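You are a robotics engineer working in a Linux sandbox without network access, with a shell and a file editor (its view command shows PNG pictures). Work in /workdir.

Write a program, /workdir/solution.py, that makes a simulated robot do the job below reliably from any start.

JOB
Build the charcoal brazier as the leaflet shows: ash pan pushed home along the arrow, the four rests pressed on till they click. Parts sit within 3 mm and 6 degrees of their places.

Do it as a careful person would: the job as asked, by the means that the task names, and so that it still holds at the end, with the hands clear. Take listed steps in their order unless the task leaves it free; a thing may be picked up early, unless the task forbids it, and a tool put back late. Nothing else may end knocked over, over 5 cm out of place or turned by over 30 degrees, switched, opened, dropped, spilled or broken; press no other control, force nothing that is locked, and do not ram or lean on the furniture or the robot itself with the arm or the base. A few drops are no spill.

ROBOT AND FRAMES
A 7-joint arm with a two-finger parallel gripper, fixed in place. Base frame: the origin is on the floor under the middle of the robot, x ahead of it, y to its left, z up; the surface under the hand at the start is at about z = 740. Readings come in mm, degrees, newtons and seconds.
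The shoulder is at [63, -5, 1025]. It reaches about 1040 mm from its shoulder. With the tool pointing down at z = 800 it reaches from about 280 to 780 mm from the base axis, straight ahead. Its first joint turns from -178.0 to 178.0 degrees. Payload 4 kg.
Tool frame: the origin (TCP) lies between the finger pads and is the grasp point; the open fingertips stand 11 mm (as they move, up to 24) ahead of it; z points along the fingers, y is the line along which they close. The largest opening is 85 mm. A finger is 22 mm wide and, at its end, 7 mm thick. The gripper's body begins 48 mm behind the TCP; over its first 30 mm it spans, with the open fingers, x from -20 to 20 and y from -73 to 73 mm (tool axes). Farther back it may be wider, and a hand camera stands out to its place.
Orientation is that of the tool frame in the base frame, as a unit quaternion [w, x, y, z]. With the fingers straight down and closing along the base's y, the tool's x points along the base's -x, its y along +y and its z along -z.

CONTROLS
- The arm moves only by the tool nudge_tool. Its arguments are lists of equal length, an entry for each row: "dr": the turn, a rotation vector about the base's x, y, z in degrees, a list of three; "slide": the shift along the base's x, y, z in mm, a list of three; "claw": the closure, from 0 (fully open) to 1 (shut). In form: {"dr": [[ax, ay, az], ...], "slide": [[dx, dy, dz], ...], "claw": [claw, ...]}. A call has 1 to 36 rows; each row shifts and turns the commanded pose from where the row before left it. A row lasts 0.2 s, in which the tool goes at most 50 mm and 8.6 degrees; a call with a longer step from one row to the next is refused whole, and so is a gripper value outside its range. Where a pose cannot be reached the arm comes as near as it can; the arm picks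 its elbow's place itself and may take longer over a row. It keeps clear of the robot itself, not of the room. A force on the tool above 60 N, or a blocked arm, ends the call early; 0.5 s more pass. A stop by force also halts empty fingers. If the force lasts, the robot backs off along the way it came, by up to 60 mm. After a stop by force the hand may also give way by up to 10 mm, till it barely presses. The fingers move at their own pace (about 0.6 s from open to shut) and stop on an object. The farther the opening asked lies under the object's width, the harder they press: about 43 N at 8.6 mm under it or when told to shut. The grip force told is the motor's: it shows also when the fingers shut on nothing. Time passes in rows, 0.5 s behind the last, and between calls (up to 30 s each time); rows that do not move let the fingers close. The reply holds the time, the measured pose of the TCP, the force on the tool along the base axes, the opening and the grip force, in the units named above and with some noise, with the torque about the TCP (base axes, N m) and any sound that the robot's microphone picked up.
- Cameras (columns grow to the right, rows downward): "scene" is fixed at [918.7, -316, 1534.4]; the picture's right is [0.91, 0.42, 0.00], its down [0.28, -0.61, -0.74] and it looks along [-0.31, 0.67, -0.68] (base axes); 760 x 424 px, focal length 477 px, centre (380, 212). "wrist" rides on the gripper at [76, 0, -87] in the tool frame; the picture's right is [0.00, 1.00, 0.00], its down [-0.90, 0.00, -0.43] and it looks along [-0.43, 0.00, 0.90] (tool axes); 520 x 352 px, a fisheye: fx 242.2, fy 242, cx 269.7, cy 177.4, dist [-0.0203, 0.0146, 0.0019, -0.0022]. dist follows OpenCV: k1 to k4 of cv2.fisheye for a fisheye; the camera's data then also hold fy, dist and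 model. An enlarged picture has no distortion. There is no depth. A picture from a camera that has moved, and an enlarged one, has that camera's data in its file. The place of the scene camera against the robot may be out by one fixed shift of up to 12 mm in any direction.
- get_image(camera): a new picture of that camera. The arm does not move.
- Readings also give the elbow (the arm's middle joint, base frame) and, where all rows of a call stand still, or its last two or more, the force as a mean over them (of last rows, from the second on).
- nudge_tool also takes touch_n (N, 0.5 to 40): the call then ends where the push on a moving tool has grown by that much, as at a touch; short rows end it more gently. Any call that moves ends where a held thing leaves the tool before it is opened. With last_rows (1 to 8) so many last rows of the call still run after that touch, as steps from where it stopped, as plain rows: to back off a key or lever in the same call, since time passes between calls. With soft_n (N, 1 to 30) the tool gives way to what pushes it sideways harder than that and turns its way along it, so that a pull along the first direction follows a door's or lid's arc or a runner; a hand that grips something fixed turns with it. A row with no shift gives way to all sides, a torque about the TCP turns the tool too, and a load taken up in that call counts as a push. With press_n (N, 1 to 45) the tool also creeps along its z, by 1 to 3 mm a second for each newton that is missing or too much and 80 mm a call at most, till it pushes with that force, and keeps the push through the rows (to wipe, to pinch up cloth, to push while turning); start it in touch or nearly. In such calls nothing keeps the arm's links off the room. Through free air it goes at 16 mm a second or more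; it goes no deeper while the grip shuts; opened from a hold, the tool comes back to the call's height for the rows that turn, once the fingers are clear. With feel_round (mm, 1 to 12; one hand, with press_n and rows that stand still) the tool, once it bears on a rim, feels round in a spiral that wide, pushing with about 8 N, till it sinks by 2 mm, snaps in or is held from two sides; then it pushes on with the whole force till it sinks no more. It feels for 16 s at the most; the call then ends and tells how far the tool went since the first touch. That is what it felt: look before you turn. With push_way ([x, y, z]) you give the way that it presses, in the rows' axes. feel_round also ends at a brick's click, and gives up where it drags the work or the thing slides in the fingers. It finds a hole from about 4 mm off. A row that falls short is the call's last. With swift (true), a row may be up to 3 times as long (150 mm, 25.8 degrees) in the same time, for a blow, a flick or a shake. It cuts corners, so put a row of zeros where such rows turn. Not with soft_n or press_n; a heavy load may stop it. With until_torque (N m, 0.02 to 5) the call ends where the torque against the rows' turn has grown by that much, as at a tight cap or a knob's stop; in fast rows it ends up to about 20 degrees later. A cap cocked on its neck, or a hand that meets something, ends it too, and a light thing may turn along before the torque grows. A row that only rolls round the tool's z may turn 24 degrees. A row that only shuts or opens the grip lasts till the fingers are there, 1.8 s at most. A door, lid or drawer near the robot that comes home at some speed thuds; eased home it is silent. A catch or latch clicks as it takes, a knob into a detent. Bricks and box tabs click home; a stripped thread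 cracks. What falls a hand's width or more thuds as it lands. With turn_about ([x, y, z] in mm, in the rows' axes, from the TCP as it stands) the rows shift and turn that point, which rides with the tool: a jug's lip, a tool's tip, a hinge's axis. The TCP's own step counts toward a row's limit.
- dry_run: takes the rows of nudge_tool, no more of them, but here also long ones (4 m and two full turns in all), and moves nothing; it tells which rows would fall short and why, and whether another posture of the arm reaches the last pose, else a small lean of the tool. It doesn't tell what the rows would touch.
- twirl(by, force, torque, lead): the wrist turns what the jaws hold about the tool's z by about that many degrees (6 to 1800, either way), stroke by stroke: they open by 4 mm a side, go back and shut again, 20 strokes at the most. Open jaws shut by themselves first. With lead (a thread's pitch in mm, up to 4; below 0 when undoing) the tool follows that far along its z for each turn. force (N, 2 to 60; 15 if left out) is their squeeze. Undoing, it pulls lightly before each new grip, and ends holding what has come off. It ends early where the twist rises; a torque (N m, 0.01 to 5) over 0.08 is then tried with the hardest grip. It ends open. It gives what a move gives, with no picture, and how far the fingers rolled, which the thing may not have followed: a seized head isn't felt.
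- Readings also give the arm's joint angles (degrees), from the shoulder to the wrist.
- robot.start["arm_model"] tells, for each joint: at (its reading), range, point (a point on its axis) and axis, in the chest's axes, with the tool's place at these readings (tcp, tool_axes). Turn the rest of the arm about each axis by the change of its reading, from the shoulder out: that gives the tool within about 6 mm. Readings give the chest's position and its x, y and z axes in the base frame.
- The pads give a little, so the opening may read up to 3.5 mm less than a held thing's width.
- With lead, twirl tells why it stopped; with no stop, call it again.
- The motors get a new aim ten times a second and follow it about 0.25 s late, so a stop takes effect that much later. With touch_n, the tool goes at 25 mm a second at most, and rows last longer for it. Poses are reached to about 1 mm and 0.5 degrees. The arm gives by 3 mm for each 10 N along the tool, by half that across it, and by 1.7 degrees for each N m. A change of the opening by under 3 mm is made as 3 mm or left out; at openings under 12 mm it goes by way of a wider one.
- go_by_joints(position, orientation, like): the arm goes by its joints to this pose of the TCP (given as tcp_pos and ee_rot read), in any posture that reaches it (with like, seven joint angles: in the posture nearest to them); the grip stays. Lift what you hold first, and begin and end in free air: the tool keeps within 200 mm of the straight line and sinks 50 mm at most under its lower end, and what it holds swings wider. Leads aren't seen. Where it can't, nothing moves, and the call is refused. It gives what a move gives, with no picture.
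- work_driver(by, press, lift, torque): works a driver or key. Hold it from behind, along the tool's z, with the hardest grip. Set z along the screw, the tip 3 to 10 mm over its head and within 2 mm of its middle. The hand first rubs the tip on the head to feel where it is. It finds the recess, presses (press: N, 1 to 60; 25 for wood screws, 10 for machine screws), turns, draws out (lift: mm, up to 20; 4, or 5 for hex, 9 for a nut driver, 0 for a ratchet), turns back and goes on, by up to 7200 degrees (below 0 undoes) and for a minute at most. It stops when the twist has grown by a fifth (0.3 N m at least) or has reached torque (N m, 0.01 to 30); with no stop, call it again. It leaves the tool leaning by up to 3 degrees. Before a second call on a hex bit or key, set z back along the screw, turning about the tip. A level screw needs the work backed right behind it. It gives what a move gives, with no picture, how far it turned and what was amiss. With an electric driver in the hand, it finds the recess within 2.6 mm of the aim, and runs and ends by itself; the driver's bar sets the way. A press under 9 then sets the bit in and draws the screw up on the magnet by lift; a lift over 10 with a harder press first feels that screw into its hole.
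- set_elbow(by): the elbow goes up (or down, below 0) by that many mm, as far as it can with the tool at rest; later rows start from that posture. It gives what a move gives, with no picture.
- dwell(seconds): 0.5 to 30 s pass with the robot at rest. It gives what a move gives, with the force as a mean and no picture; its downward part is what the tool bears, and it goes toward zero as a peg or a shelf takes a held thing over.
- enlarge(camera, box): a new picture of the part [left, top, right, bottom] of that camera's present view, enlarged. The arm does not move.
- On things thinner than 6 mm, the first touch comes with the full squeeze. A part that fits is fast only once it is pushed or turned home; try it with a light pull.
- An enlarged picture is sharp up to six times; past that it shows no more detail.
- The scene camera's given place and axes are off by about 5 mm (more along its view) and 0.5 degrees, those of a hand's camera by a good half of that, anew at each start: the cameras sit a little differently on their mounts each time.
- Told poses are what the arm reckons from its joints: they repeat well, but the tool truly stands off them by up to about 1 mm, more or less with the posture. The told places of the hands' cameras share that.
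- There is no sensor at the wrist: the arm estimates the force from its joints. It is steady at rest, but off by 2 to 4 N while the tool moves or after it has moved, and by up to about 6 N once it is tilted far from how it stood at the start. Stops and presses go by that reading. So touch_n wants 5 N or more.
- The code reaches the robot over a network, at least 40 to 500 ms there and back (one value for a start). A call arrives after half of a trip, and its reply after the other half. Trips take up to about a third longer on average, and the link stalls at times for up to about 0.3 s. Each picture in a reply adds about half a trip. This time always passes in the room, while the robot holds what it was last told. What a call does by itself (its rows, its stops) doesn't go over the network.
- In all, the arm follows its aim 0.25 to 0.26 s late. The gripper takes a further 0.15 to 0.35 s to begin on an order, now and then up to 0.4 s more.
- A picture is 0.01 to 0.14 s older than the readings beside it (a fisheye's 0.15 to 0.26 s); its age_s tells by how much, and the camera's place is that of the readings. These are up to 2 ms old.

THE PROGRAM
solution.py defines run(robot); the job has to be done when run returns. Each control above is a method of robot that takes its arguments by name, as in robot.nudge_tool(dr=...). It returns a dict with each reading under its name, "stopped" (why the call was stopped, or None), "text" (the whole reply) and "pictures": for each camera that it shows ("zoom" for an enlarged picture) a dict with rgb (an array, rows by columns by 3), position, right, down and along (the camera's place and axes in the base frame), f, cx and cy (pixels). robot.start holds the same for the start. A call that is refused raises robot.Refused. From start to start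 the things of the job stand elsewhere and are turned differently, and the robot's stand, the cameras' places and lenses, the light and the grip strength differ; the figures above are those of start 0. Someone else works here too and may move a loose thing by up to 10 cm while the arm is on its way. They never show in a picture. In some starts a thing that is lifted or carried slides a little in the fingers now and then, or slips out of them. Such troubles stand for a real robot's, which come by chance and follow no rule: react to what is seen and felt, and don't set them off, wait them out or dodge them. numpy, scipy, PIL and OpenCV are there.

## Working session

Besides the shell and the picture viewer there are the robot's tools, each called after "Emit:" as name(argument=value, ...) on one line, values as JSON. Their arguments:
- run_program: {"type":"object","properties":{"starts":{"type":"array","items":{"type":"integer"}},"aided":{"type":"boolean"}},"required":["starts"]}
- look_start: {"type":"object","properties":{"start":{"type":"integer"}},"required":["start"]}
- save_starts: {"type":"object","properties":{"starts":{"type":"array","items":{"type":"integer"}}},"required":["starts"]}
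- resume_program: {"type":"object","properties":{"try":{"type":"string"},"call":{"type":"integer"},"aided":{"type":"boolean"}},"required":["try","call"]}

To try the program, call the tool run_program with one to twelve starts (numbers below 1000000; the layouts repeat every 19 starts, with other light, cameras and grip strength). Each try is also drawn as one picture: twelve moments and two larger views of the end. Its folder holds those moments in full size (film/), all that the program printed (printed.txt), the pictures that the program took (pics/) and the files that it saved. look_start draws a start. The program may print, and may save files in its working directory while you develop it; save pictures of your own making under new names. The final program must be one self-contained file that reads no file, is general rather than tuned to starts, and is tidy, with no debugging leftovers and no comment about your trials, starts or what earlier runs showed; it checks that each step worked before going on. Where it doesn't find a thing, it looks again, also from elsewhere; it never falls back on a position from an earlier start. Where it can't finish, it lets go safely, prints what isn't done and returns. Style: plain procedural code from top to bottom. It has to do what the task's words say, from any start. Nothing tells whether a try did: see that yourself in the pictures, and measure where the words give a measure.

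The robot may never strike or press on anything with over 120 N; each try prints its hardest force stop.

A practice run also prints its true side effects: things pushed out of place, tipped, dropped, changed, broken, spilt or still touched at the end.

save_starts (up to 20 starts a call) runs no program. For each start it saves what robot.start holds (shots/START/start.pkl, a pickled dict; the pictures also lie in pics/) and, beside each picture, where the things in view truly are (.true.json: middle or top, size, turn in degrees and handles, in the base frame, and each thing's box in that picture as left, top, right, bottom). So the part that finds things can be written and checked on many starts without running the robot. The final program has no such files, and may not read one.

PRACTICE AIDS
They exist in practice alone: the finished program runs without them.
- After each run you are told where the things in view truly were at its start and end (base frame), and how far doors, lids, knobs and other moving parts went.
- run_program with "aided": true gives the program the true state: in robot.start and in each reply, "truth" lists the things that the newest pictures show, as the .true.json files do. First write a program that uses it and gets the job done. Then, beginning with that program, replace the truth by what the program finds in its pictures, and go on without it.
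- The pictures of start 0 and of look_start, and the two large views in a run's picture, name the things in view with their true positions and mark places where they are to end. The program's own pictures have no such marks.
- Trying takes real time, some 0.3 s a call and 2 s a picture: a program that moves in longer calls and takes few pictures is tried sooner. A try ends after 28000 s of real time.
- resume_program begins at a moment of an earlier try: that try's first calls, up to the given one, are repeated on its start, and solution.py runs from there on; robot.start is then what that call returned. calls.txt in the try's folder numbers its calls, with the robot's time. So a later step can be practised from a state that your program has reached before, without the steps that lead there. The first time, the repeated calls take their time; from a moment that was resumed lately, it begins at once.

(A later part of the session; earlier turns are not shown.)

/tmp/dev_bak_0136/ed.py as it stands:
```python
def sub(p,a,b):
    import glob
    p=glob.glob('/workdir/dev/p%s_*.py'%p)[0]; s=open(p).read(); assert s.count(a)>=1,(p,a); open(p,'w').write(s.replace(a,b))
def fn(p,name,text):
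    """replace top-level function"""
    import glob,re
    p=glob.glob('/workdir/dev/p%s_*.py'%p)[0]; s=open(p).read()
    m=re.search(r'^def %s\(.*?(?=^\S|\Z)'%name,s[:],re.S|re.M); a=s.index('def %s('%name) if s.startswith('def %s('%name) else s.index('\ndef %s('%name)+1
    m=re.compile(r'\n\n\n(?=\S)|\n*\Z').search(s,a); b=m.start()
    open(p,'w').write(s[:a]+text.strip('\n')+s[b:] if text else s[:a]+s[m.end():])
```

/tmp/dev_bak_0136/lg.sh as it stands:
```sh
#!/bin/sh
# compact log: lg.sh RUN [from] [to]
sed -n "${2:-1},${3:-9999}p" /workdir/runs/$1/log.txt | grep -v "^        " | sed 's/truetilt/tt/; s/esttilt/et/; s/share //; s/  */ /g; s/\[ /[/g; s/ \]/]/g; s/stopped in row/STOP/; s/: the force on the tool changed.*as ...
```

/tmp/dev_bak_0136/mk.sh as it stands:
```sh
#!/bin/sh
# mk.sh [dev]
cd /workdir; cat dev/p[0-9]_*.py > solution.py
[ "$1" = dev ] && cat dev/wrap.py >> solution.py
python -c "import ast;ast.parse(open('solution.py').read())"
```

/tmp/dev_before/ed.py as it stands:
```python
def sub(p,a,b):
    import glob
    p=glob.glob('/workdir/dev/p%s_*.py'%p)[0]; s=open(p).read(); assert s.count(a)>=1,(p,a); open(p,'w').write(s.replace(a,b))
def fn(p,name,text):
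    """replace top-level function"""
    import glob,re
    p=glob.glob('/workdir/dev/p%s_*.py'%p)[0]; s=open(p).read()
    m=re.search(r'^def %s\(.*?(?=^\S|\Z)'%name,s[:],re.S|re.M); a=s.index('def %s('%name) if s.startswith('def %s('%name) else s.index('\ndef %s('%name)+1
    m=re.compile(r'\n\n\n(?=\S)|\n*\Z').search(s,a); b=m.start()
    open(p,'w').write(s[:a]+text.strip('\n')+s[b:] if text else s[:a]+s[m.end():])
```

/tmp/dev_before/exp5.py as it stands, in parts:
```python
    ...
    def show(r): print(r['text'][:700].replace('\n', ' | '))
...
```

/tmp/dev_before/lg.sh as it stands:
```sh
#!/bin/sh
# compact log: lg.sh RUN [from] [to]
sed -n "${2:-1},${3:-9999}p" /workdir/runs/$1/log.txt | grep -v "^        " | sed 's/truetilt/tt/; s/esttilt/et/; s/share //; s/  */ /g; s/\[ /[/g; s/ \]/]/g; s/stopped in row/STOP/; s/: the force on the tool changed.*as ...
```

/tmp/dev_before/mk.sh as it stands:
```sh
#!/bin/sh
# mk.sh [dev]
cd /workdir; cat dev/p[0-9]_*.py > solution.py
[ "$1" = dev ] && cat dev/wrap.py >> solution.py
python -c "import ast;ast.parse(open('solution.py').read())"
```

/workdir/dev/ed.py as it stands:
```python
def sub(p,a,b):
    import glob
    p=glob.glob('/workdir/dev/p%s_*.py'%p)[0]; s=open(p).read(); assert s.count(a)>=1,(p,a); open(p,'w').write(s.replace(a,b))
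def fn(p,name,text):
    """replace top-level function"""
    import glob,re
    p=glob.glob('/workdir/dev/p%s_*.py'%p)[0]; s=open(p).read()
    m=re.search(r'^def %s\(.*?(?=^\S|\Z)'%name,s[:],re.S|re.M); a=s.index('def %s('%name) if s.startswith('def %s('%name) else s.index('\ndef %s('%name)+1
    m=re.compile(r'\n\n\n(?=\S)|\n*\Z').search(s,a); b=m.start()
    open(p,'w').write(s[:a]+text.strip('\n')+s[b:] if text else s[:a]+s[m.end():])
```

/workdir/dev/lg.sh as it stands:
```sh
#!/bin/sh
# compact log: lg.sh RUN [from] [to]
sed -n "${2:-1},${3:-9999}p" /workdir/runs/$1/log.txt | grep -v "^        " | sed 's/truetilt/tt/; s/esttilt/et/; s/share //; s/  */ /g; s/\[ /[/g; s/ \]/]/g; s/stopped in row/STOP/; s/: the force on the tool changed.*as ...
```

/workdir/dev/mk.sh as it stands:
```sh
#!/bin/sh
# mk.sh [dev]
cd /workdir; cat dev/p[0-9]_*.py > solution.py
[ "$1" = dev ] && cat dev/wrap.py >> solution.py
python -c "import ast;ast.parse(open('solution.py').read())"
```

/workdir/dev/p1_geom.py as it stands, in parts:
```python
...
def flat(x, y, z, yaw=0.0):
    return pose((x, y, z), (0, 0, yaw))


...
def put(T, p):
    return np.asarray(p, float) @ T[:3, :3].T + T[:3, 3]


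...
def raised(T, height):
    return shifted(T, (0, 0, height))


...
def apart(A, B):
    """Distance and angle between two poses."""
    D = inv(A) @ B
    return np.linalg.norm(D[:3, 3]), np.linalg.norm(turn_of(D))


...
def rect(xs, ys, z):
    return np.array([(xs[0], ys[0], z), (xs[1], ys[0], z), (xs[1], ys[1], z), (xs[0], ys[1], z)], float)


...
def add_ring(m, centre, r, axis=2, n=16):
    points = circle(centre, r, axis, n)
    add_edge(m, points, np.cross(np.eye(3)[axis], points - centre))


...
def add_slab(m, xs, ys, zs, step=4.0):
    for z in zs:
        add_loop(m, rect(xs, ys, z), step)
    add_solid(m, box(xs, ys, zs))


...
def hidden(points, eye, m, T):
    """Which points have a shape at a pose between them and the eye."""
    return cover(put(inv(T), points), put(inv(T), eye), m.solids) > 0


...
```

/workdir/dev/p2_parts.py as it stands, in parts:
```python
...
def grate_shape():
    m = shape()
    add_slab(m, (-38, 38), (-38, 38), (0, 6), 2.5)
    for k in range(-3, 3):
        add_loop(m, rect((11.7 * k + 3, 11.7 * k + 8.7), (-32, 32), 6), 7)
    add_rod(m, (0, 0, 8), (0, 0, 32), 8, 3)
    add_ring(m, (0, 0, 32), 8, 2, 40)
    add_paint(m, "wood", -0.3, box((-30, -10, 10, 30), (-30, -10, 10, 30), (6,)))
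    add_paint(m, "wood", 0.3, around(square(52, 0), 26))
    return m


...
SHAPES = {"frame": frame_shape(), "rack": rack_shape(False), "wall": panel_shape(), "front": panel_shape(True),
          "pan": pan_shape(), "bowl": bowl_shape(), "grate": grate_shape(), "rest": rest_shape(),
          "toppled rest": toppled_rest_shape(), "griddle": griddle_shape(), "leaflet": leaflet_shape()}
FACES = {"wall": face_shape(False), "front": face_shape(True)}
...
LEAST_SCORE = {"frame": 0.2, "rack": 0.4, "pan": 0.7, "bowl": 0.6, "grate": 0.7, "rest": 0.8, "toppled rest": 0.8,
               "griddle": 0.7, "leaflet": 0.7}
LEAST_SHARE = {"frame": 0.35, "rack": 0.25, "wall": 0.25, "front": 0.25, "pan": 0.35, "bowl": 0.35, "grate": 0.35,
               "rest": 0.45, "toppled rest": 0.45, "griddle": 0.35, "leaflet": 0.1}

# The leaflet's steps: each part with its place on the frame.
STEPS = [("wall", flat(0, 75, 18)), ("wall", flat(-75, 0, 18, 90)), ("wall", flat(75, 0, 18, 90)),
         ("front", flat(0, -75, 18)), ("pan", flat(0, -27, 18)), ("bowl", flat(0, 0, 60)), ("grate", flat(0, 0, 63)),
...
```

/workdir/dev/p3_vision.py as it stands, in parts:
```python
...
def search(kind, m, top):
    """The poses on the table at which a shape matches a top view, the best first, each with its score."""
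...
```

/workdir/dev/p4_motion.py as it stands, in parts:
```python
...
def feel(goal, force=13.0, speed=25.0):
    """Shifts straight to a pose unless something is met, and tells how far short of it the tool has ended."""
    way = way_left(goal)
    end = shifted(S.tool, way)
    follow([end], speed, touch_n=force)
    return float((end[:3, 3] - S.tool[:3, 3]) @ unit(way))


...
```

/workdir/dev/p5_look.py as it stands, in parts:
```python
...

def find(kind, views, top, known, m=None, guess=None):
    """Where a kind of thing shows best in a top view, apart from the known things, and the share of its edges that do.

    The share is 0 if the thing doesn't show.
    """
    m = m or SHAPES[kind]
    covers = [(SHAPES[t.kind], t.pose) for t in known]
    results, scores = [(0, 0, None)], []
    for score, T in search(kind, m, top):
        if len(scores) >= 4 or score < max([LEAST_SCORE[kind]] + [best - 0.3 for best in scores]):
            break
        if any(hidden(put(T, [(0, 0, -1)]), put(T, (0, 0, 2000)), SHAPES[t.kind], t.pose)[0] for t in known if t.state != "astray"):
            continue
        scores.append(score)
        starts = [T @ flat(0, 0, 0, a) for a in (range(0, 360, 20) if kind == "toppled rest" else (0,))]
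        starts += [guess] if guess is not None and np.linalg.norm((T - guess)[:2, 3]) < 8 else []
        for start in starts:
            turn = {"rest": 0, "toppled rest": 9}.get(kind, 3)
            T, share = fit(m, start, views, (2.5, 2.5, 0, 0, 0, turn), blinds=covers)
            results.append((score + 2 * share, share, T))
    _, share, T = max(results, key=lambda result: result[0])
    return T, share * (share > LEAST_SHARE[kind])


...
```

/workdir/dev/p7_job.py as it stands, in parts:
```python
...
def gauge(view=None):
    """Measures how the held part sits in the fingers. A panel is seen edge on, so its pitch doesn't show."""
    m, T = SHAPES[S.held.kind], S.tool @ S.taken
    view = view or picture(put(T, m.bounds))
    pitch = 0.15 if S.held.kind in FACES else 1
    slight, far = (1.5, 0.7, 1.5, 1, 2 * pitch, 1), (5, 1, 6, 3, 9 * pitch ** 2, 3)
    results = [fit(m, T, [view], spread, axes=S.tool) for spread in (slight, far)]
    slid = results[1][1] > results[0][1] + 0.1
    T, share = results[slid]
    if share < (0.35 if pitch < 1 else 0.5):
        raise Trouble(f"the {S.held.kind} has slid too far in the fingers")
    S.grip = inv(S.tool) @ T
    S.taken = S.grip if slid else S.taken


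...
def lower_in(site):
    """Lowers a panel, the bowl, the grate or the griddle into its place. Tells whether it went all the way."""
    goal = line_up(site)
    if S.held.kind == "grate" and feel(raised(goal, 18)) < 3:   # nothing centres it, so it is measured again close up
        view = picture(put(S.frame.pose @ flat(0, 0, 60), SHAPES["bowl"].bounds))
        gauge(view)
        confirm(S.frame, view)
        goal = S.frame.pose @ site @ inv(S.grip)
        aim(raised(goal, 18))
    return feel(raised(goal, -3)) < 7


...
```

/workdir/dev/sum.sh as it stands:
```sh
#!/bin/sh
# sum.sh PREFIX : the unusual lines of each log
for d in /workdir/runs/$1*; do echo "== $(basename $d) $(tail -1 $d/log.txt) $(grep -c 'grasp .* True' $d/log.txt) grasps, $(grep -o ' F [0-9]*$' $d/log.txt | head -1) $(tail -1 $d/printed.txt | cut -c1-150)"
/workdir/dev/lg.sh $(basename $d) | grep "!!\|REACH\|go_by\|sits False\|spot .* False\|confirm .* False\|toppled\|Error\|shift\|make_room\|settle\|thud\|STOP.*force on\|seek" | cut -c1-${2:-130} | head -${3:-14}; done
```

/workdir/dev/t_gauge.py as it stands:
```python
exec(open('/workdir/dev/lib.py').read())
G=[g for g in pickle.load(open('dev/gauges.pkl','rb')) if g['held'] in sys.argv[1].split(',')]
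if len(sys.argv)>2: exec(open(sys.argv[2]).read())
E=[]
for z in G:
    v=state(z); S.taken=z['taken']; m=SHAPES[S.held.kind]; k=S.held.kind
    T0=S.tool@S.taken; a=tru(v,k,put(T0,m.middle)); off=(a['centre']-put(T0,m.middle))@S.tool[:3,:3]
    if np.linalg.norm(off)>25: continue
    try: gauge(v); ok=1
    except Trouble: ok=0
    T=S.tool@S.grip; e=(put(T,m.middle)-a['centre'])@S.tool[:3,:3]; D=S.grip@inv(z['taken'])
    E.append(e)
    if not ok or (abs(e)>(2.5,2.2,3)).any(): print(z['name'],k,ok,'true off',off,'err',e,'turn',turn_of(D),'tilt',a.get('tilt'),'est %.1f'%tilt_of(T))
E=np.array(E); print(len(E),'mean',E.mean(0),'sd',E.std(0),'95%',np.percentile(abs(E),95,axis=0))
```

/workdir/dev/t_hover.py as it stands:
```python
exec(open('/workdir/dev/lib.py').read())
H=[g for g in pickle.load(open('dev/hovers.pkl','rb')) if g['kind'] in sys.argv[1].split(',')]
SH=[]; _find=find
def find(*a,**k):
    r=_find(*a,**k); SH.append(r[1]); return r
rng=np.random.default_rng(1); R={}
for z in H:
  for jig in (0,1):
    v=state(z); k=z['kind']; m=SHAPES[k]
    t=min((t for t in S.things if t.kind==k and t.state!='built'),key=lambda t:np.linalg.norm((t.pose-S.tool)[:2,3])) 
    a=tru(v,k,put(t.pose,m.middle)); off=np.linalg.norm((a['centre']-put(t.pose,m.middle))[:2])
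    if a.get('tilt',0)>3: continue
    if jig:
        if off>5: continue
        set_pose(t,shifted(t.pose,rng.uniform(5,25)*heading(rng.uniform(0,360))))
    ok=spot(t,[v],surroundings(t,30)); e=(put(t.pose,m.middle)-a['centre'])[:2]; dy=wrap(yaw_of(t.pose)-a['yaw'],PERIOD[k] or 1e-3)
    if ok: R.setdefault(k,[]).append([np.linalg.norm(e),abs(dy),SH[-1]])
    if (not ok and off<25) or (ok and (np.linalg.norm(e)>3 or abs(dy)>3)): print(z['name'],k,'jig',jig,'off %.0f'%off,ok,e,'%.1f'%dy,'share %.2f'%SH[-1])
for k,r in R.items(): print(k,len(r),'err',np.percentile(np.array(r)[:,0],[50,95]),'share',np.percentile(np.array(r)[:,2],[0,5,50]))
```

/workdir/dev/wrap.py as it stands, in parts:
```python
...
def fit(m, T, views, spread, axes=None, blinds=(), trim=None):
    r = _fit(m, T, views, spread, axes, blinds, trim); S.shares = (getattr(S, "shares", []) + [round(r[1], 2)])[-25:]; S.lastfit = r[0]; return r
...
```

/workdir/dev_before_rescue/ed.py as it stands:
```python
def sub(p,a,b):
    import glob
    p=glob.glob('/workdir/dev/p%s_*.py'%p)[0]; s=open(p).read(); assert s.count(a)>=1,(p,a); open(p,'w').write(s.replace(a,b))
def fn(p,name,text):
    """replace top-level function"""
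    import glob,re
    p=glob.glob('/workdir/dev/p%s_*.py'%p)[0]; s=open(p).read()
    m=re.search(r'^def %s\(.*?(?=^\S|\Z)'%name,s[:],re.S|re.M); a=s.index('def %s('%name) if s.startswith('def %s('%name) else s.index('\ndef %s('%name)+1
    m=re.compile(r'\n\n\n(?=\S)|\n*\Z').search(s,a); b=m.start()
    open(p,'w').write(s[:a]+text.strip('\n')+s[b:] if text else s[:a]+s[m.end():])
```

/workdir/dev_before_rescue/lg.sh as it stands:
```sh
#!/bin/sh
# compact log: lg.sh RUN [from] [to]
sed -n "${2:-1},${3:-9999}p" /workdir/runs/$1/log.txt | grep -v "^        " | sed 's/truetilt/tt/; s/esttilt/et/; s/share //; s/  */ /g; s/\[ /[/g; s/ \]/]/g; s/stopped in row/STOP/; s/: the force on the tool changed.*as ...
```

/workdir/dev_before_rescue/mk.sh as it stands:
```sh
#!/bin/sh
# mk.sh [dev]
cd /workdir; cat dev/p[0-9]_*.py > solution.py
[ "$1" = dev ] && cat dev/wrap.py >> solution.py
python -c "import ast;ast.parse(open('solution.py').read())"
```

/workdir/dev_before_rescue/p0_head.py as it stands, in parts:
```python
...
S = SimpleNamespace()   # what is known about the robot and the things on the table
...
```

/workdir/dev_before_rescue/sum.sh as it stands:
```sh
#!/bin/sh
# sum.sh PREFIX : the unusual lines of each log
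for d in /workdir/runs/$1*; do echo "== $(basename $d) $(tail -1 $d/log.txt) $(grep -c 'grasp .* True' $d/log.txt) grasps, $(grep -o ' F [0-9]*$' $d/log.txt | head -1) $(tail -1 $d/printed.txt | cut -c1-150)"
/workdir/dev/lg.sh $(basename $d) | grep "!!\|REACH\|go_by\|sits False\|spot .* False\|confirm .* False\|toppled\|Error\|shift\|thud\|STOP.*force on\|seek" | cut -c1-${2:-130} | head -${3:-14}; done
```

View /tmp/m.png

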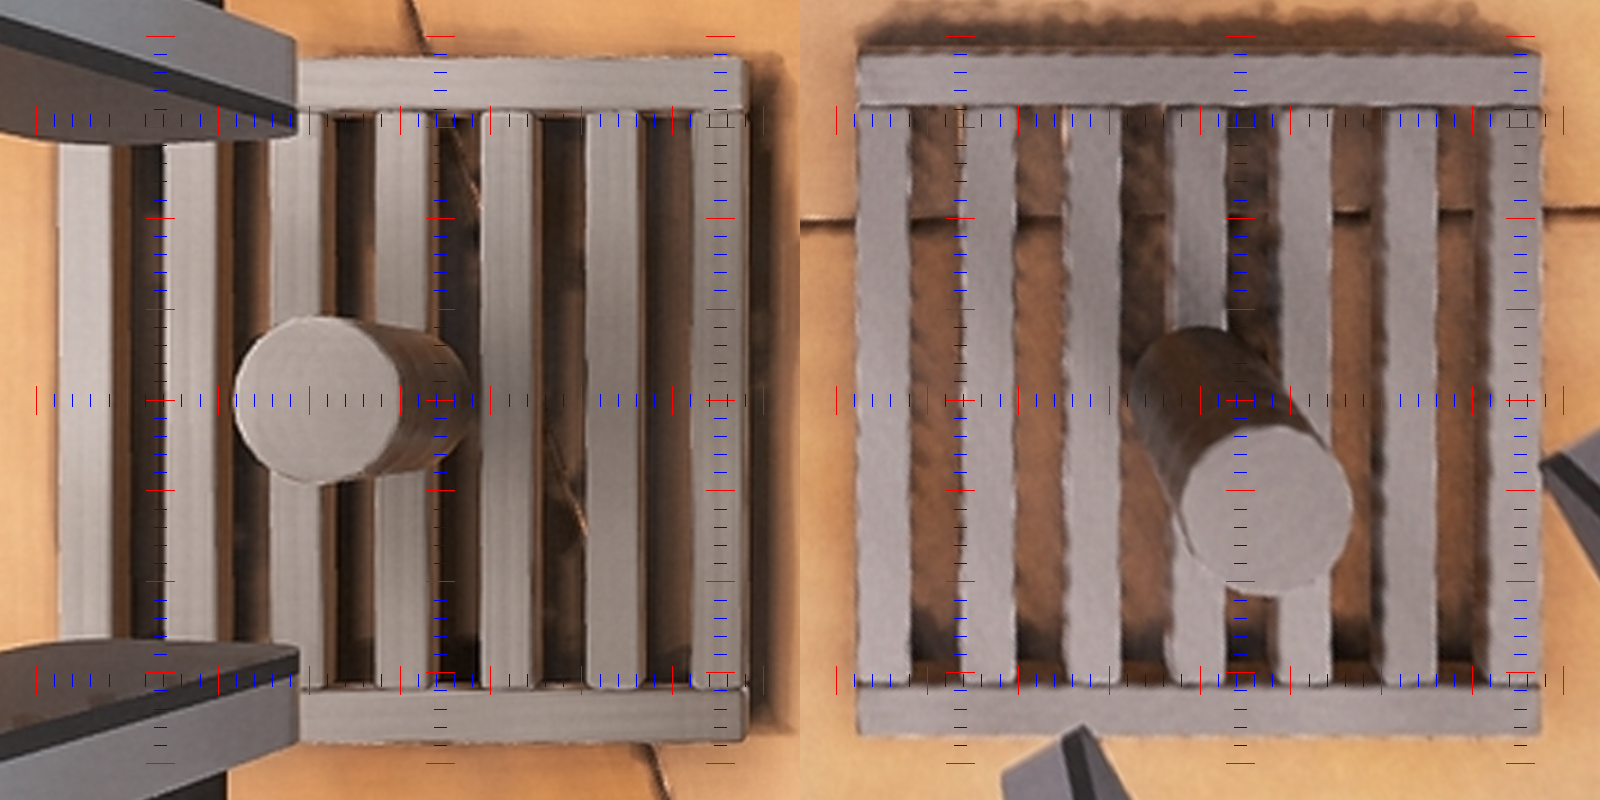

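```bash
cd /workdir; cat > /tmp/e.py <<'EOF'
exec(open('/workdir/dev/ed.py').read())
fn(5,'find','''
def find(kind, views, top, known, m=None, guess=None):
    """Where a kind of thing shows best in a top view, apart from the known things, and the share of its edges that do.

    The share is 0 if the thing doesn't show. At a guess that the search doesn't bear out, it has to show more clearly.
    """
    m, least = m or SHAPES[kind], LEAST_SCORE[kind]
    covers = [(SHAPES[t.kind], t.pose) for t in known]
    level = [(SHAPES[t.kind], t.pose) for t in known if t.state != "astray"]
    peaks = [(score, T) for score, T in search(kind, m, top) if score > least
             and not any(hidden(put(T, [(0, 0, -1)]), put(T, (0, 0, 2000)), *other)[0] for other in level)][:4]
    starts = [(score, T @ P) for score, T in peaks if score > peaks[0][0] - 0.3 for P in MIX_UPS.get(kind, [np.eye(4)])]
    if guess is not None:
        starts.append((max([least] + [score for score, T in peaks if apart(T, guess)[0] < 20]), guess))
    results = [(0, 0, None)]
    for score, start in starts:
        turn = {"rest": 0, "toppled rest": 9}.get(kind, 3)
        T, share = fit(m, start, views, (2.5, 2.5, 0, 0, 0, turn), blinds=covers)
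        results.append((score + 2 * share, share * (share > LEAST_SHARE[kind] + 0.25 * (score == least)), T))
    _, share, T = max(results, key=lambda result: result[0])
    return T, share
''')
sub(2,'''
# The leaflet's steps''','''# Poses that the search can't tell from the right one.
MIX_UPS = {"grate": [flat(x, 0, 0) for x in range(-12, 13, 4)],
           "toppled rest": [flat(0, 0, 0, a) for a in range(0, 360, 20)]}

# The leaflet's steps''')
sub(2,'add_slab(m, (-38, 38), (-38, 38), (0, 6), 2.5)','add_slab(m, (-37.8, 37.8), (-37.8, 37.8), (0, 6), 2.5)')
sub(2,'rect((11.7 * k + 3, 11.7 * k + 8.7), (-32, 32), 6)','rect((11.65 * k + 2.95, 11.65 * k + 8.7), (-32, 32), 6)')
sub(2,'add_ring(m, (0, 0, 32), 8, 2, 40)','add_ring(m, (0, 0, 32.5), 7.9, 2, 40)')
sub(7,'''    return feel(raised(goal, -3)) < 7
''','''    return feel(raised(goal, -3)) < (22 if S.held.kind in FACES else 7)
''')
sub(7,"A panel is seen edge on, so its pitch doesn't show.","A panel is seen edge on, so its pitch and height hardly show.")
sub(7,"slight, far = (1.5, 0.7, 1.5, 1, 2 * pitch, 1), (5, 1, 6, 3, 9 * pitch ** 2, 3)","slight, far = (1.5, 0.7, 1.5, 1, 2 * pitch, 1), (5, 1, 6, 3, 9 * pitch ** 2, 3)")
EOF
python /tmp/e.py; export OMP_NUM_THREADS=1; python dev/t_hover.py rest,grate > /tmp/o1.txt & (python dev/t_hover.py pan,bowl,griddle,frame; python dev/t_gauge.py grate) > /tmp/o2.txt; wait; cat /tmp/o1.txt; echo; cat /tmp/o2.txt
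```

```text
022_start49:64 rest jig 0 off 0 False [-0.12  0.07] 0.0 share 0.00
022_start49:64 rest jig 1 off 0 False [-1.19 16.89] 0.0 share 0.00
022_start49:103 rest jig 1 off 1 False [7.38 4.96] 0.0 share 0.00
023_start50:78 rest jig 0 off 1 True [-4.52 -0.35] 0.0 share 0.51
023_start50:78 rest jig 1 off 1 False [-5.64 12.13] 0.0 share 0.00
023_start54:75 rest jig 1 off 1 True [-4.93  5.83] -0.0 share 0.55
029_start57:33 rest jig 1 off 2 True [ 7.86 -0.9 ] -0.0 share 0.55
029_start59:30 rest jig 0 off 3 True [-1.82 -2.65] 0.0 share 0.52
029_start59:30 rest jig 1 off 3 True [-1.79 -2.63] -0.0 share 0.52
029_start65:112 rest jig 0 off 2 False [ 2.05 -0.29] -0.0 share 0.00
029_start65:112 rest jig 1 off 2 False [-15.26 -13.83] -0.0 share 0.00
044_start70:58 rest jig 0 off 1 True [3.49 1.57] -0.0 share 0.52
044_start70:58 rest jig 1 off 1 True [3.53 1.47] -0.0 share 0.55
044_start70:63 rest jig 0 off 1 True [4.   0.64] -0.0 share 0.55
044_start70:63 rest jig 1 off 1 True [4.14 0.55] -0.0 share 0.53
044_start73:58 grate jig 0 off 12 True [-4.63  2.66] 0.5 share 0.61
044_start73:75 rest jig 0 off 2 True [2.39 2.99] -0.0 share 0.50
044_start73:75 rest jig 1 off 2 True [3.07 2.97] -0.0 share 0.53
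044_start74:60 rest jig 1 off 2 True [-5.88  3.52] 0.0 share 0.53
grate 57 err [0.48 1.27] share [0.61 0.76 0.82]
rest 231 err [0.86 2.58] share [0.5  0.54 0.86]

023_start55:19 frame jig 1 off 1 True [7.05 2.28] -0.4 share 0.46
023_start55:22 frame jig 1 off 0 False [-10.98   6.32] -0.2 share 0.00
044_start71:47 pan jig 1 off 1 False [  3.31 -15.46] -0.6 share 0.00
griddle 56 err [0.74 1.42] share [0.58 0.61 0.76]
frame 54 err [0.7  1.65] share [0.46 0.8  0.86]
pan 75 err [1.02 1.75] share [0.75 0.77 0.92]
bowl 79 err [0.56 1.49] share [0.52 0.62 0.77]
044_start73:59 grate 0 true off [-11.53  -0.24  -2.32] err [11.53  0.24  2.32] turn [0. 0. 0.] tilt 0 est 0.2
69 mean [0.25 0.02 0.32] sd [1.47 0.54 0.52] 95% [1.07 0.97 1.  ]
```

```bash
cd /workdir; dev/mk.sh dev
```

```text
(no output)
```

Emit:
run_program(starts=[77,78,79,80,81,82,83,84], aided=true)

```text
start 77: the program ran to its end; ended at 816 s after 436 calls; force stops 0; side effects: none; picture: runs/045_start77/film.png
truly, at the start (base frame, mm): brazier frame middle [500.0, 496.0, 803.0], turned 46.0 degrees; brazier front middle [165.0, 419.0, 793.0], turned -45.0 degrees; brazier wall middle [193.0, 448.0, 793.0], turned -45.0 degrees; brazier wall middle [224.0, 479.0, 793.0], turned -45.0 degrees; brazier wall middle [252.0, 507.0, 793.0], turned -45.0 degrees; ash pan middle [574.0, 278.0, 757.0], turned -27.0 degrees; fire bowl middle [443.0, 768.0, 775.0], turned -105.0 degrees; fire grate middle [363.0, 348.0, 756.0], turned 12.0 degrees; round griddle middle [782.0, 129.0, 760.0], turned -65.0 degrees; griddle rest middle [44.0, 633.0, 755.0], turned -123.0 degrees; griddle rest middle [201.0, 736.0, 755.0], turned 22.0 degrees; griddle rest middle [336.0, 570.0, 755.0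], turned -48.0 degrees; griddle rest middle [558.0, 78.0, 755.0], turned -67.0 degrees
truly, at the end (base frame, mm): brazier frame middle [468.0, 500.0, 803.0], turned 21.0 degrees; brazier wall middle [441.0, 570.0, 803.0], turned -159.0 degrees; brazier wall middle [398.0, 474.0, 803.0], turned -69.0 degrees; ash pan middle [478.0, 476.0, 775.0], turned 20.0 degrees; fire bowl middle [468.0, 500.0, 836.0], turned -160.0 degrees; round griddle middle [468.0, 500.0, 895.0], turned 21.0 degrees; griddle rest middle [512.0, 597.0, 869.0], turned -133.0 degrees; griddle rest middle [564.0, 456.0, 868.0], turned 10.0 degrees; griddle rest middle [424.0, 404.0, 868.0], turned -54.0 degrees; griddle rest middle [371.0, 544.0, 868.0], turned -78.0 degrees; charcoal brazier leaflet middle [850.0, 492.0, 873.0], turned -41.0 degrees
The brazier is built.

start 78: the program ran to its end; ended at 528 s after 367 calls; force stops 0; side effects: none; picture: runs/045_start78/film.png
truly, at the start (base frame, mm): brazier frame middle [573.0, 303.0, 803.0], turned 22.0 degrees; brazier front middle [200.0, 313.0, 793.0], turned -45.0 degrees; brazier wall middle [228.0, 342.0, 793.0], turned -45.0 degrees; brazier wall middle [259.0, 373.0, 793.0], turned -45.0 degrees; brazier wall middle [287.0, 401.0, 793.0], turned -45.0 degrees; ash pan middle [436.0, 161.0, 757.0], turned 53.0 degrees; fire bowl middle [446.0, 548.0, 775.0], turned 119.0 degrees; fire grate middle [680.0, -112.0, 756.0], turned 18.0 degrees; round griddle middle [750.0, 106.0, 760.0], turned 51.0 degrees; griddle rest middle [295.0, 465.0, 755.0], turned 132.0 degrees; griddle rest middle [157.0, 429.0, 755.0], turned 122.0 degrees; griddle rest middle [242.0, 569.0, 755.0], turned -110.0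 degrees; griddle rest middle [495.0, 52.0, 755.0], turned -125.0 degrees
truly, at the end (base frame, mm): brazier frame middle [573.0, 303.0, 803.0], turned 22.0 degrees; brazier front middle [601.0, 234.0, 803.0], turned -158.0 degrees; brazier wall middle [503.0, 275.0, 803.0], turned -68.0 degrees; ash pan middle [583.0, 278.0, 775.0], turned 22.0 degrees; fire bowl middle [573.0, 304.0, 836.0], turned 22.0 degrees; round griddle middle [573.0, 303.0, 894.0], turned 22.0 degrees; griddle rest middle [614.0, 400.0, 868.0], turned 124.0 degrees; griddle rest middle [670.0, 261.0, 868.0], turned 84.0 degrees; griddle rest middle [475.0, 345.0, 868.0], turned -112.0 degrees; griddle rest middle [531.0, 205.0, 868.0], turned -136.0 degrees; charcoal brazier leaflet middle [882.0, 342.0, 873.0], turned -44.0 degrees
The brazier is built.

start 79: the program ran to its end; ended at 664 s after 444 calls; force stops 0; side effects: none; picture: runs/045_start79/film.png
truly, at the start (base frame, mm): brazier frame middle [542.0, 452.0, 803.0], turned -62.0 degrees; brazier front middle [200.0, 455.0, 793.0], turned -45.0 degrees; brazier wall middle [228.0, 483.0, 793.0], turned -45.0 degrees; brazier wall middle [259.0, 514.0, 793.0], turned -45.0 degrees; brazier wall middle [287.0, 542.0, 793.0], turned -45.0 degrees; ash pan middle [372.0, 308.0, 757.0], turned -104.0 degrees; fire bowl middle [470.0, 704.0, 775.0], turned 47.0 degrees; fire grate middle [575.0, 121.0, 756.0], turned 54.0 degrees; round griddle middle [744.0, 255.0, 760.0], turned -151.0 degrees; griddle rest middle [357.0, 564.0, 755.0], turned 38.0 degrees; griddle rest middle [86.0, 639.0, 755.0], turned 154.0 degrees; griddle rest middle [309.0, 424.0, 755.0], turned 78.0 degrees; griddle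 rest middle [788.0, 75.0, 755.0], turned -135.0 degrees
truly, at the end (base frame, mm): brazier frame middle [486.0, 436.0, 803.0], turned -21.0 degrees; brazier wall middle [416.0, 462.0, 803.0], turned -111.0 degrees; ash pan middle [477.0, 411.0, 775.0], turned -21.0 degrees; fire bowl middle [486.0, 437.0, 836.0], turned -21.0 degrees; round griddle middle [486.0, 438.0, 894.0], turned 159.0 degrees; griddle rest middle [583.0, 479.0, 868.0], turned 51.0 degrees; griddle rest middle [443.0, 533.0, 868.0], turned 163.0 degrees; griddle rest middle [530.0, 339.0, 868.0], turned 56.0 degrees; griddle rest middle [390.0, 393.0, 868.0], turned -126.0 degrees; charcoal brazier leaflet middle [851.0, 506.0, 873.0], turned -46.0 degrees
The brazier is built.

start 80: the program ran to its end; ended at 682 s after 435 calls; force stops 0; side effects: none; picture: runs/045_start80/film.png
truly, at the start (base frame, mm): brazier frame middle [540.0, 381.0, 803.0], turned 49.0 degrees; brazier front middle [200.0, 384.0, 793.0], turned -45.0 degrees; brazier wall middle [229.0, 412.0, 793.0], turned -45.0 degrees; brazier wall middle [259.0, 443.0, 793.0], turned -45.0 degrees; brazier wall middle [288.0, 472.0, 793.0], turned -45.0 degrees; ash pan middle [427.0, 223.0, 757.0], turned 137.0 degrees; fire bowl middle [469.0, 654.0, 775.0], turned -115.0 degrees; fire grate middle [547.0, 86.0, 756.0], turned -1.0 degrees; round griddle middle [776.0, 133.0, 760.0], turned -137.0 degrees; griddle rest middle [362.0, 302.0, 755.0], turned -127.0 degrees; griddle rest middle [131.0, 476.0, 755.0], turned -144.0 degrees; griddle rest middle [71.0, 662.0, 755.0], turned 82.0 degrees; griddle rest middle [716.0, -37.0, 755.0], turned 87.0 degrees
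truly, at the end (base frame, mm): brazier frame middle [592.0, 350.0, 803.0], turned 9.0 degrees; brazier wall middle [580.0, 425.0, 803.0], turned -171.0 degrees; brazier wall middle [518.0, 338.0, 803.0], turned -81.0 degrees; ash pan middle [595.0, 324.0, 775.0], turned 9.0 degrees; fire bowl middle [591.0, 350.0, 836.0], turned -171.0 degrees; fire grate middle [591.0, 350.0, 820.0], turned 9.0 degrees; round griddle middle [592.0, 349.0, 895.0], turned -171.0 degrees; griddle rest middle [654.0, 436.0, 868.0], turned -120.0 degrees; griddle rest middle [678.0, 288.0, 869.0], turned 173.0 degrees; griddle rest middle [530.0, 264.0, 868.0], turned 90.0 degrees; griddle rest middle [506.0, 412.0, 868.0], turned 98.0 degrees; charcoal brazier leaflet middle [965.0, 395.0, 873.0], turned -45.0 degrees
Trying again: the fingers have not closed on the griddle
The brazier is built.

start 81: the program ran to its end; ended at 729 s after 440 calls; force stops 0; side effects: none; picture: runs/045_start81/film.png
truly, at the start (base frame, mm): brazier frame middle [665.0, 15.0, 803.0], turned -101.0 degrees; brazier front middle [413.0, 280.0, 793.0], turned -90.0 degrees; brazier wall middle [453.0, 280.0, 793.0], turned -90.0 degrees; brazier wall middle [497.0, 280.0, 793.0], turned -90.0 degrees; brazier wall middle [537.0, 280.0, 793.0], turned -90.0 degrees; ash pan middle [459.0, -98.0, 757.0], turned -15.0 degrees; fire bowl middle [839.0, 336.0, 775.0], turned -178.0 degrees; fire grate middle [469.0, -302.0, 756.0], turned -87.0 degrees; round griddle middle [650.0, -367.0, 760.0], turned -169.0 degrees; griddle rest middle [427.0, 446.0, 755.0], turned 102.0 degrees; griddle rest middle [495.0, 474.0, 755.0], turned 152.0 degrees; griddle rest middle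 [633.0, 197.0, 755.0], turned -49.0 degrees; griddle rest middle [408.0, -434.0, 755.0], turned 88.0 degrees
truly, at the end (base frame, mm): brazier frame middle [646.0, -65.0, 803.0], turned -107.0 degrees; brazier front middle [575.0, -43.0, 803.0], turned -107.0 degrees; brazier wall middle [624.0, -137.0, 803.0], turned 163.0 degrees; ash pan middle [621.0, -56.0, 775.0], turned -107.0 degrees; fire bowl middle [645.0, -64.0, 836.0], turned 73.0 degrees; round griddle middle [645.0, -65.0, 895.0], turned -107.0 degrees; griddle rest middle [552.0, -114.0, 868.0], turned 85.0 degrees; griddle rest middle [597.0, 29.0, 868.0], turned 165.0 degrees; griddle rest middle [740.0, -15.0, 869.0], turned -40.0 degrees; griddle rest middle [695.0, -158.0, 868.0], turned 100.0 degrees; charcoal brazier leaflet middle [932.0, -164.0, 873.0], turned -94.0 degrees
Trying again: the wall sits badly in the fingers
The brazier is built.

start 82: the program ran to its end; ended at 693 s after 424 calls; force stops 0; side effects: none; picture: runs/045_start82/film.png
truly, at the start (base frame, mm): brazier frame middle [582.0, 363.0, 803.0], turned -49.0 degrees; brazier front middle [200.0, 384.0, 793.0], turned -45.0 degrees; brazier wall middle [229.0, 412.0, 793.0], turned -45.0 degrees; brazier wall middle [259.0, 443.0, 793.0], turned -45.0 degrees; brazier wall middle [288.0, 472.0, 793.0], turned -45.0 degrees; ash pan middle [457.0, 216.0, 757.0], turned 32.0 degrees; fire bowl middle [451.0, 627.0, 775.0], turned 135.0 degrees; fire grate middle [655.0, -41.0, 756.0], turned 178.0 degrees; round griddle middle [756.0, 154.0, 760.0], turned -22.0 degrees; griddle rest middle [438.0, 404.0, 755.0], turned -111.0 degrees; griddle rest middle [307.0, 772.0, 755.0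], turned -74.0 degrees; griddle rest middle [145.0, 578.0, 755.0], turned 147.0 degrees; griddle rest middle [565.0, 95.0, 755.0], turned -79.0 degrees
truly, at the end (base frame, mm): brazier frame middle [539.0, 391.0, 803.0], turned -19.0 degrees; brazier front middle [513.0, 321.0, 803.0], turned 161.0 degrees; brazier wall middle [609.0, 366.0, 803.0], turned -109.0 degrees; ash pan middle [530.0, 366.0, 775.0], turned -20.0 degrees; fire bowl middle [539.0, 391.0, 836.0], turned 161.0 degrees; round griddle middle [540.0, 392.0, 894.0], turned -19.0 degrees; griddle rest middle [443.0, 345.0, 868.0], turned -154.0 degrees; griddle rest middle [585.0, 295.0, 868.0], turned -64.0 degrees; griddle rest middle [493.0, 487.0, 868.0], turned 155.0 degrees; griddle rest middle [634.0, 437.0, 868.0], turned -67.0 degrees; charcoal brazier leaflet middle [824.0, 438.0, 873.0], turned -47.0 degrees
The brazier is built.

start 83: the program ran to its end; ended at 628 s after 386 calls; force stops 0; side effects: none; picture: runs/045_start83/film.png
truly, at the start (base frame, mm): brazier frame middle [507.0, 187.0, 803.0], turned 131.0 degrees; brazier front middle [271.0, 243.0, 793.0], turned -45.0 degrees; brazier wall middle [299.0, 271.0, 793.0], turned -45.0 degrees; brazier wall middle [330.0, 302.0, 793.0], turned -45.0 degrees; brazier wall middle [358.0, 330.0, 793.0], turned -45.0 degrees; ash pan middle [660.0, 42.0, 757.0], turned -46.0 degrees; fire bowl middle [547.0, 457.0, 775.0], turned -44.0 degrees; fire grate middle [773.0, -245.0, 756.0], turned 50.0 degrees; round griddle middle [869.0, -96.0, 760.0], turned -52.0 degrees; griddle rest middle [395.0, 479.0, 755.0], turned -150.0 degrees; griddle rest middle [361.0, 398.0, 755.0], turned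 54.0 degrees; griddle rest middle [307.0, 472.0, 755.0], turned -26.0 degrees; griddle rest middle [689.0, -63.0, 755.0], turned 59.0 degrees
truly, at the end (base frame, mm): brazier frame middle [477.0, 151.0, 803.0], turned 133.0 degrees; brazier wall middle [528.0, 96.0, 803.0], turned -137.0 degrees; brazier wall middle [422.0, 100.0, 803.0], turned -47.0 degrees; ash pan middle [496.0, 169.0, 775.0], turned 133.0 degrees; fire bowl middle [477.0, 151.0, 836.0], turned -47.0 degrees; round griddle middle [476.0, 151.0, 894.0], turned -47.0 degrees; griddle rest middle [583.0, 147.0, 868.0], turned -137.0 degrees; griddle rest middle [473.0, 45.0, 868.0], turned 65.0 degrees; griddle rest middle [481.0, 257.0, 868.0], turned -13.0 degrees; griddle rest middle [371.0, 154.0, 868.0], turned 74.0 degrees
The brazier is built.

start 84: the program ran to its end; ended at 579 s after 404 calls; force stops 0; side effects: none; picture: runs/045_start84/film.png
truly, at the start (base frame, mm): brazier frame middle [514.0, 303.0, 803.0], turned -40.0 degrees; brazier front middle [200.0, 313.0, 793.0], turned -45.0 degrees; brazier wall middle [228.0, 342.0, 793.0], turned -45.0 degrees; brazier wall middle [259.0, 373.0, 793.0], turned -45.0 degrees; brazier wall middle [287.0, 401.0, 793.0], turned -45.0 degrees; ash pan middle [545.0, 66.0, 757.0], turned -42.0 degrees; fire bowl middle [378.0, 576.0, 775.0], turned 38.0 degrees; fire grate middle [606.0, -47.0, 756.0], turned -61.0 degrees; round griddle middle [801.0, 14.0, 760.0], turned 145.0 degrees; griddle rest middle [450.0, 463.0, 755.0], turned -36.0 degrees; griddle rest middle [418.0, 176.0, 755.0], turned -67.0 degrees; griddle rest middle [113.0, 537.0, 755.0], turned 126.0 degrees; griddle rest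 middle [647.0, -150.0, 755.0], turned 141.0 degrees
truly, at the end (base frame, mm): brazier frame middle [568.0, 317.0, 803.0], turned -39.0 degrees; brazier front middle [521.0, 259.0, 803.0], turned 141.0 degrees; brazier wall middle [626.0, 270.0, 803.0], turned -129.0 degrees; ash pan middle [552.0, 296.0, 775.0], turned -39.0 degrees; fire bowl middle [568.0, 318.0, 836.0], turned -39.0 degrees; round griddle middle [569.0, 319.0, 894.0], turned 141.0 degrees; griddle rest middle [556.0, 423.0, 868.0], turned -51.0 degrees; griddle rest middle [673.0, 329.0, 868.0], turned -81.0 degrees; griddle rest middle [462.0, 305.0, 868.0], turned 118.0 degrees; griddle rest middle [580.0, 212.0, 868.0], turned 137.0 degrees; charcoal brazier leaflet middle [866.0, 331.0, 873.0], turned -52.0 degrees
The brazier is built.
```

```bash
cd /workdir; dev/sum.sh 045 150 20; for s in 77 80 81; do echo == $s; dev/lg.sh 045_start$s | sed -n '/======== rest/,/======== griddle/p' | grep "rows\|find_pin\|sits\|=====" | grep -v "gap 44\|gap 43\|gap 36\|gap 35" | cut -c1-140; done
```

```text
== 045_start77   816 END 15 grasps,  F 33 The brazier is built.
 66 shift #27 frame slide 25mm 30deg blockers ['rest']
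 66 make_room #27 ['rest']
 120 shift #51 frame slide 25mm 30deg blockers []
 145 seek #64
 424 shift #220 bowl slide 25mm 45deg blockers []
 452 seek #234
== 045_start78   528 END 12 grasps,  F 34 The brazier is built.
== 045_start79   663 END 15 grasps,  F 40 The brazier is built.
 10 #3 go_by_joints [149.9, -20.3, 144.1, 82.2, 11.9, 81.4, -148.2] -> [0.1, 18.0, 4.0, 81.2, -1.4, 80.9, -138.4] None
 77 confirm rest False pic8 [0.54] err [-1.3 1.2 -1.2] yaw 0.0 tt 0 et 0.0
 77 shift #30 frame slide 50mm 45deg blockers []
 106 seek #45
 328 shift #201 bowl slide 25mm 0deg blockers []
 344 seek #212
 431 sits False pic54 [0.98] off [-0.5 -0.1 2.1 -0. -0.2 -0.] | err [-0. -0.9 1.1] yaw -0.3 tt 0 et 0.2
== 045_start80   681 END 14 grasps,  F 30 The brazier is built.
 2 #2 go_by_joints [-34.8, 32.2, -68.6, 79.8, 29.6, 87.7, 113.2] -> [1.0, 18.3, -5.4, 80.9, 1.7, 81.2, 138.6] None
 61 shift #29 frame slide 50mm 45deg blockers []
 95 seek #44
 418 sits False pic51 [0.95] off [0.1 -0.3 2. 0.2 0.1 -0.1] | err [-0.9 -0. 1.] yaw 0.2 tt 0 et 0.2
 542 confirm rest False pic68 [0.4] err [-1.7 -2.6 -1.3] yaw -0.0 tt 0 et 0.0
 638 !! grasp #406 the fingers have not closed on the griddle
 646 confirm griddle False pic80 [0.14] err [-53.9 -20.1 -0.4] yaw -0.1 tt 0 et 0.0
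== 045_start81   729 END 15 grasps,  F 23 The brazier is built.
 85 confirm frame False pic10 [0.14] err [12.9 90.3 -2.] yaw -2.5 tt 0 et 0.0
 85 spot frame False pic10 [0.28, 0.24, 0.14] err [12.9 90.3 -2.] yaw -2.5 tt 0 et 0.0
 85 seek #39
 98 !! line_up #49 the wall sits badly in the fingers
 120 shift #62 frame slide 0mm 15deg blockers []
 141 seek #74
 390 shift #229 bowl slide 25mm 0deg blockers []
 408 seek #240
 555 confirm rest False pic68 [0.45] err [-2. 2.5 -1.3] yaw 0.0 tt 0 et 0.0
 643 confirm rest False pic78 [0.52] err [-1.3 -0.8 -1.2] yaw -0.0 tt 0 et 0.0
== 045_start82   692 END 14 grasps,  F 27 The brazier is built.
 62 shift #27 frame slide 50mm 30deg blockers ['rest']
 62 make_room #27 ['rest']
 117 shift #51 frame slide 50mm 30deg blockers []
 142 seek #65
 513 confirm rest False pic61 [0.5] err [-0.2 2.9 -1.3] yaw -0.0 tt 0 et 0.0
== 045_start83   627 END 13 grasps,  F 42 The brazier is built.
 60 shift #27 frame slide 50mm 0deg blockers []
 82 seek #39
== 045_start84   579 END 13 grasps,  F 18 The brazier is built.
 75 confirm frame False pic10 [0.11] err [-53.2 -15. -2.] yaw -1.4 tt 0 et 0.0
 211 make_room #138 ['rest']
== 77
 564 install ======== rest #299
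 602 find_pin pic63 0.9 off [-1.2 -0.6]
 607 #323 rows 6 tcp [509.3 593.8 880.6] F [-1.1 1.4 2.6] gap 25.9 touch 13.0 
 609 #324 rows 10 tcp [509.9 594.5 877.3] F [-7.1 -6. 32.7] gap 25.9 touch None snap
 618 install ======== rest #326
 655 find_pin pic68 0.84 off [-0.2 -0.2]
 658 #350 rows 6 tcp [371.2 544.3 879.6] F [1. 0.6 1.7] gap 25.6 touch 13.0 
 660 #351 rows 10 tcp [371.6 544.3 875.4] F [-4.8 -8.8 32.7] gap 25.6 touch None snap
 668 install ======== rest #353
 703 find_pin pic73 0.81 off [0.4 -0.3]
 706 #377 rows 6 tcp [423.8 403.8 880.3] F [0.5 0.3 1.4] gap 25.3 touch 13.0 
 708 #378 rows 10 tcp [423.3 404.2 875.7] F [-8. -7.1 32.4] gap 24.8 touch None snap
 716 install ======== rest #380
 752 find_pin pic78 0.87 off [0.2 -0.4]
 755 #404 rows 6 tcp [563.8 453.1 881.2] F [-0.3 -0.3 -0.7] gap 25.3 touch 13.0 
 757 #405 rows 10 tcp [563.5 454.1 877.5] F [-9.7 -9.2 33.3] gap 25.3 touch None snap
 765 install ======== griddle #407
== 80
 455 install ======== rest #287
 485 find_pin pic62 0.84 off [-0.2 0.4]
 486 #310 rows 6 tcp [650.9 434.8 882.3] F [2.3 -3.6 0.2] gap 25.5 touch 13.0 
 488 #311 rows 10 tcp [652.2 435.8 877.4] F [-7.3 -11. 33.4] gap 25.2 touch None snap
 496 install ======== rest #313
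 526 find_pin pic67 0.84 off [0.1 -0.5]
 528 #337 rows 6 tcp [504.9 412.3 878.8] F [1.4 -2.4 4.] gap 25.5 touch 13.0 
 530 #338 rows 10 tcp [505.3 412.2 875.7] F [-7.1 -8.8 33.] gap 25.5 touch None snap
 536 install ======== rest #340
 568 find_pin pic72 0.68 off [-0.2 -0.1]
 570 #364 rows 7 tcp [530. 264.5 879.3] F [0.5 -1.1 0.8] gap 25.2 touch 13.0 
 572 #365 rows 10 tcp [530. 264.8 875.4] F [-7.1 -7.7 33.8] gap 25.2 touch None snap
 579 install ======== rest #367
 609 find_pin pic77 0.84 off [0.3 -0.2]
 611 #391 rows 6 tcp [676.5 284.9 881.9] F [2.6 -0.7 0.7] gap 25.5 touch 13.0 
 613 #392 rows 10 tcp [676.9 286. 876.9] F [-8.7 -5.3 33.9] gap 25.2 touch None snap
 620 install ======== griddle #394
== 81
 507 install ======== rest #305
 538 find_pin pic67 0.83 off [0.5 -0.4]
 540 #328 rows 6 tcp [693.9 -157.1 880.5] F [-0.2 1.1 2.2] gap 25.5 touch 13.0 
 542 #329 rows 10 tcp [695.3 -157.5 875.1] F [-10.2 2.2 33.] gap 25.5 touch None snap
 549 install ======== rest #331
 582 find_pin pic72 0.95 off [0.7 -0.7]
 584 #355 rows 7 tcp [735.7 -15.2 881.8] F [-0.7 1.9 4.1] gap 25.9 touch 13.0 
 586 #356 rows 10 tcp [737.2 -14.7 876.8] F [-12.6 1.3 33.7] gap 25.5 touch None snap
 594 install ======== rest #358
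 626 find_pin pic77 0.87 off [0.9 -0.6]
 628 #382 rows 6 tcp [595.3 30. 880.3] F [-1. 0. 0.1] gap 25.5 touch 13.0 
 630 #383 rows 10 tcp [596.1 30.4 875.2] F [-9.7 0. 32.3] gap 25.5 touch None snap
 638 install ======== rest #385
 673 find_pin pic82 0.89 off [0.2 -0.]
 675 #409 rows 7 tcp [550.8 -113.6 880.] F [-0.9 2.6 1.8] gap 25.2 touch 13.0 
 677 #410 rows 10 tcp [551.6 -113.3 875.1] F [-9.9 6.4 32.6] gap 24.8 touch None snap
 685 install ======== griddle #412
```

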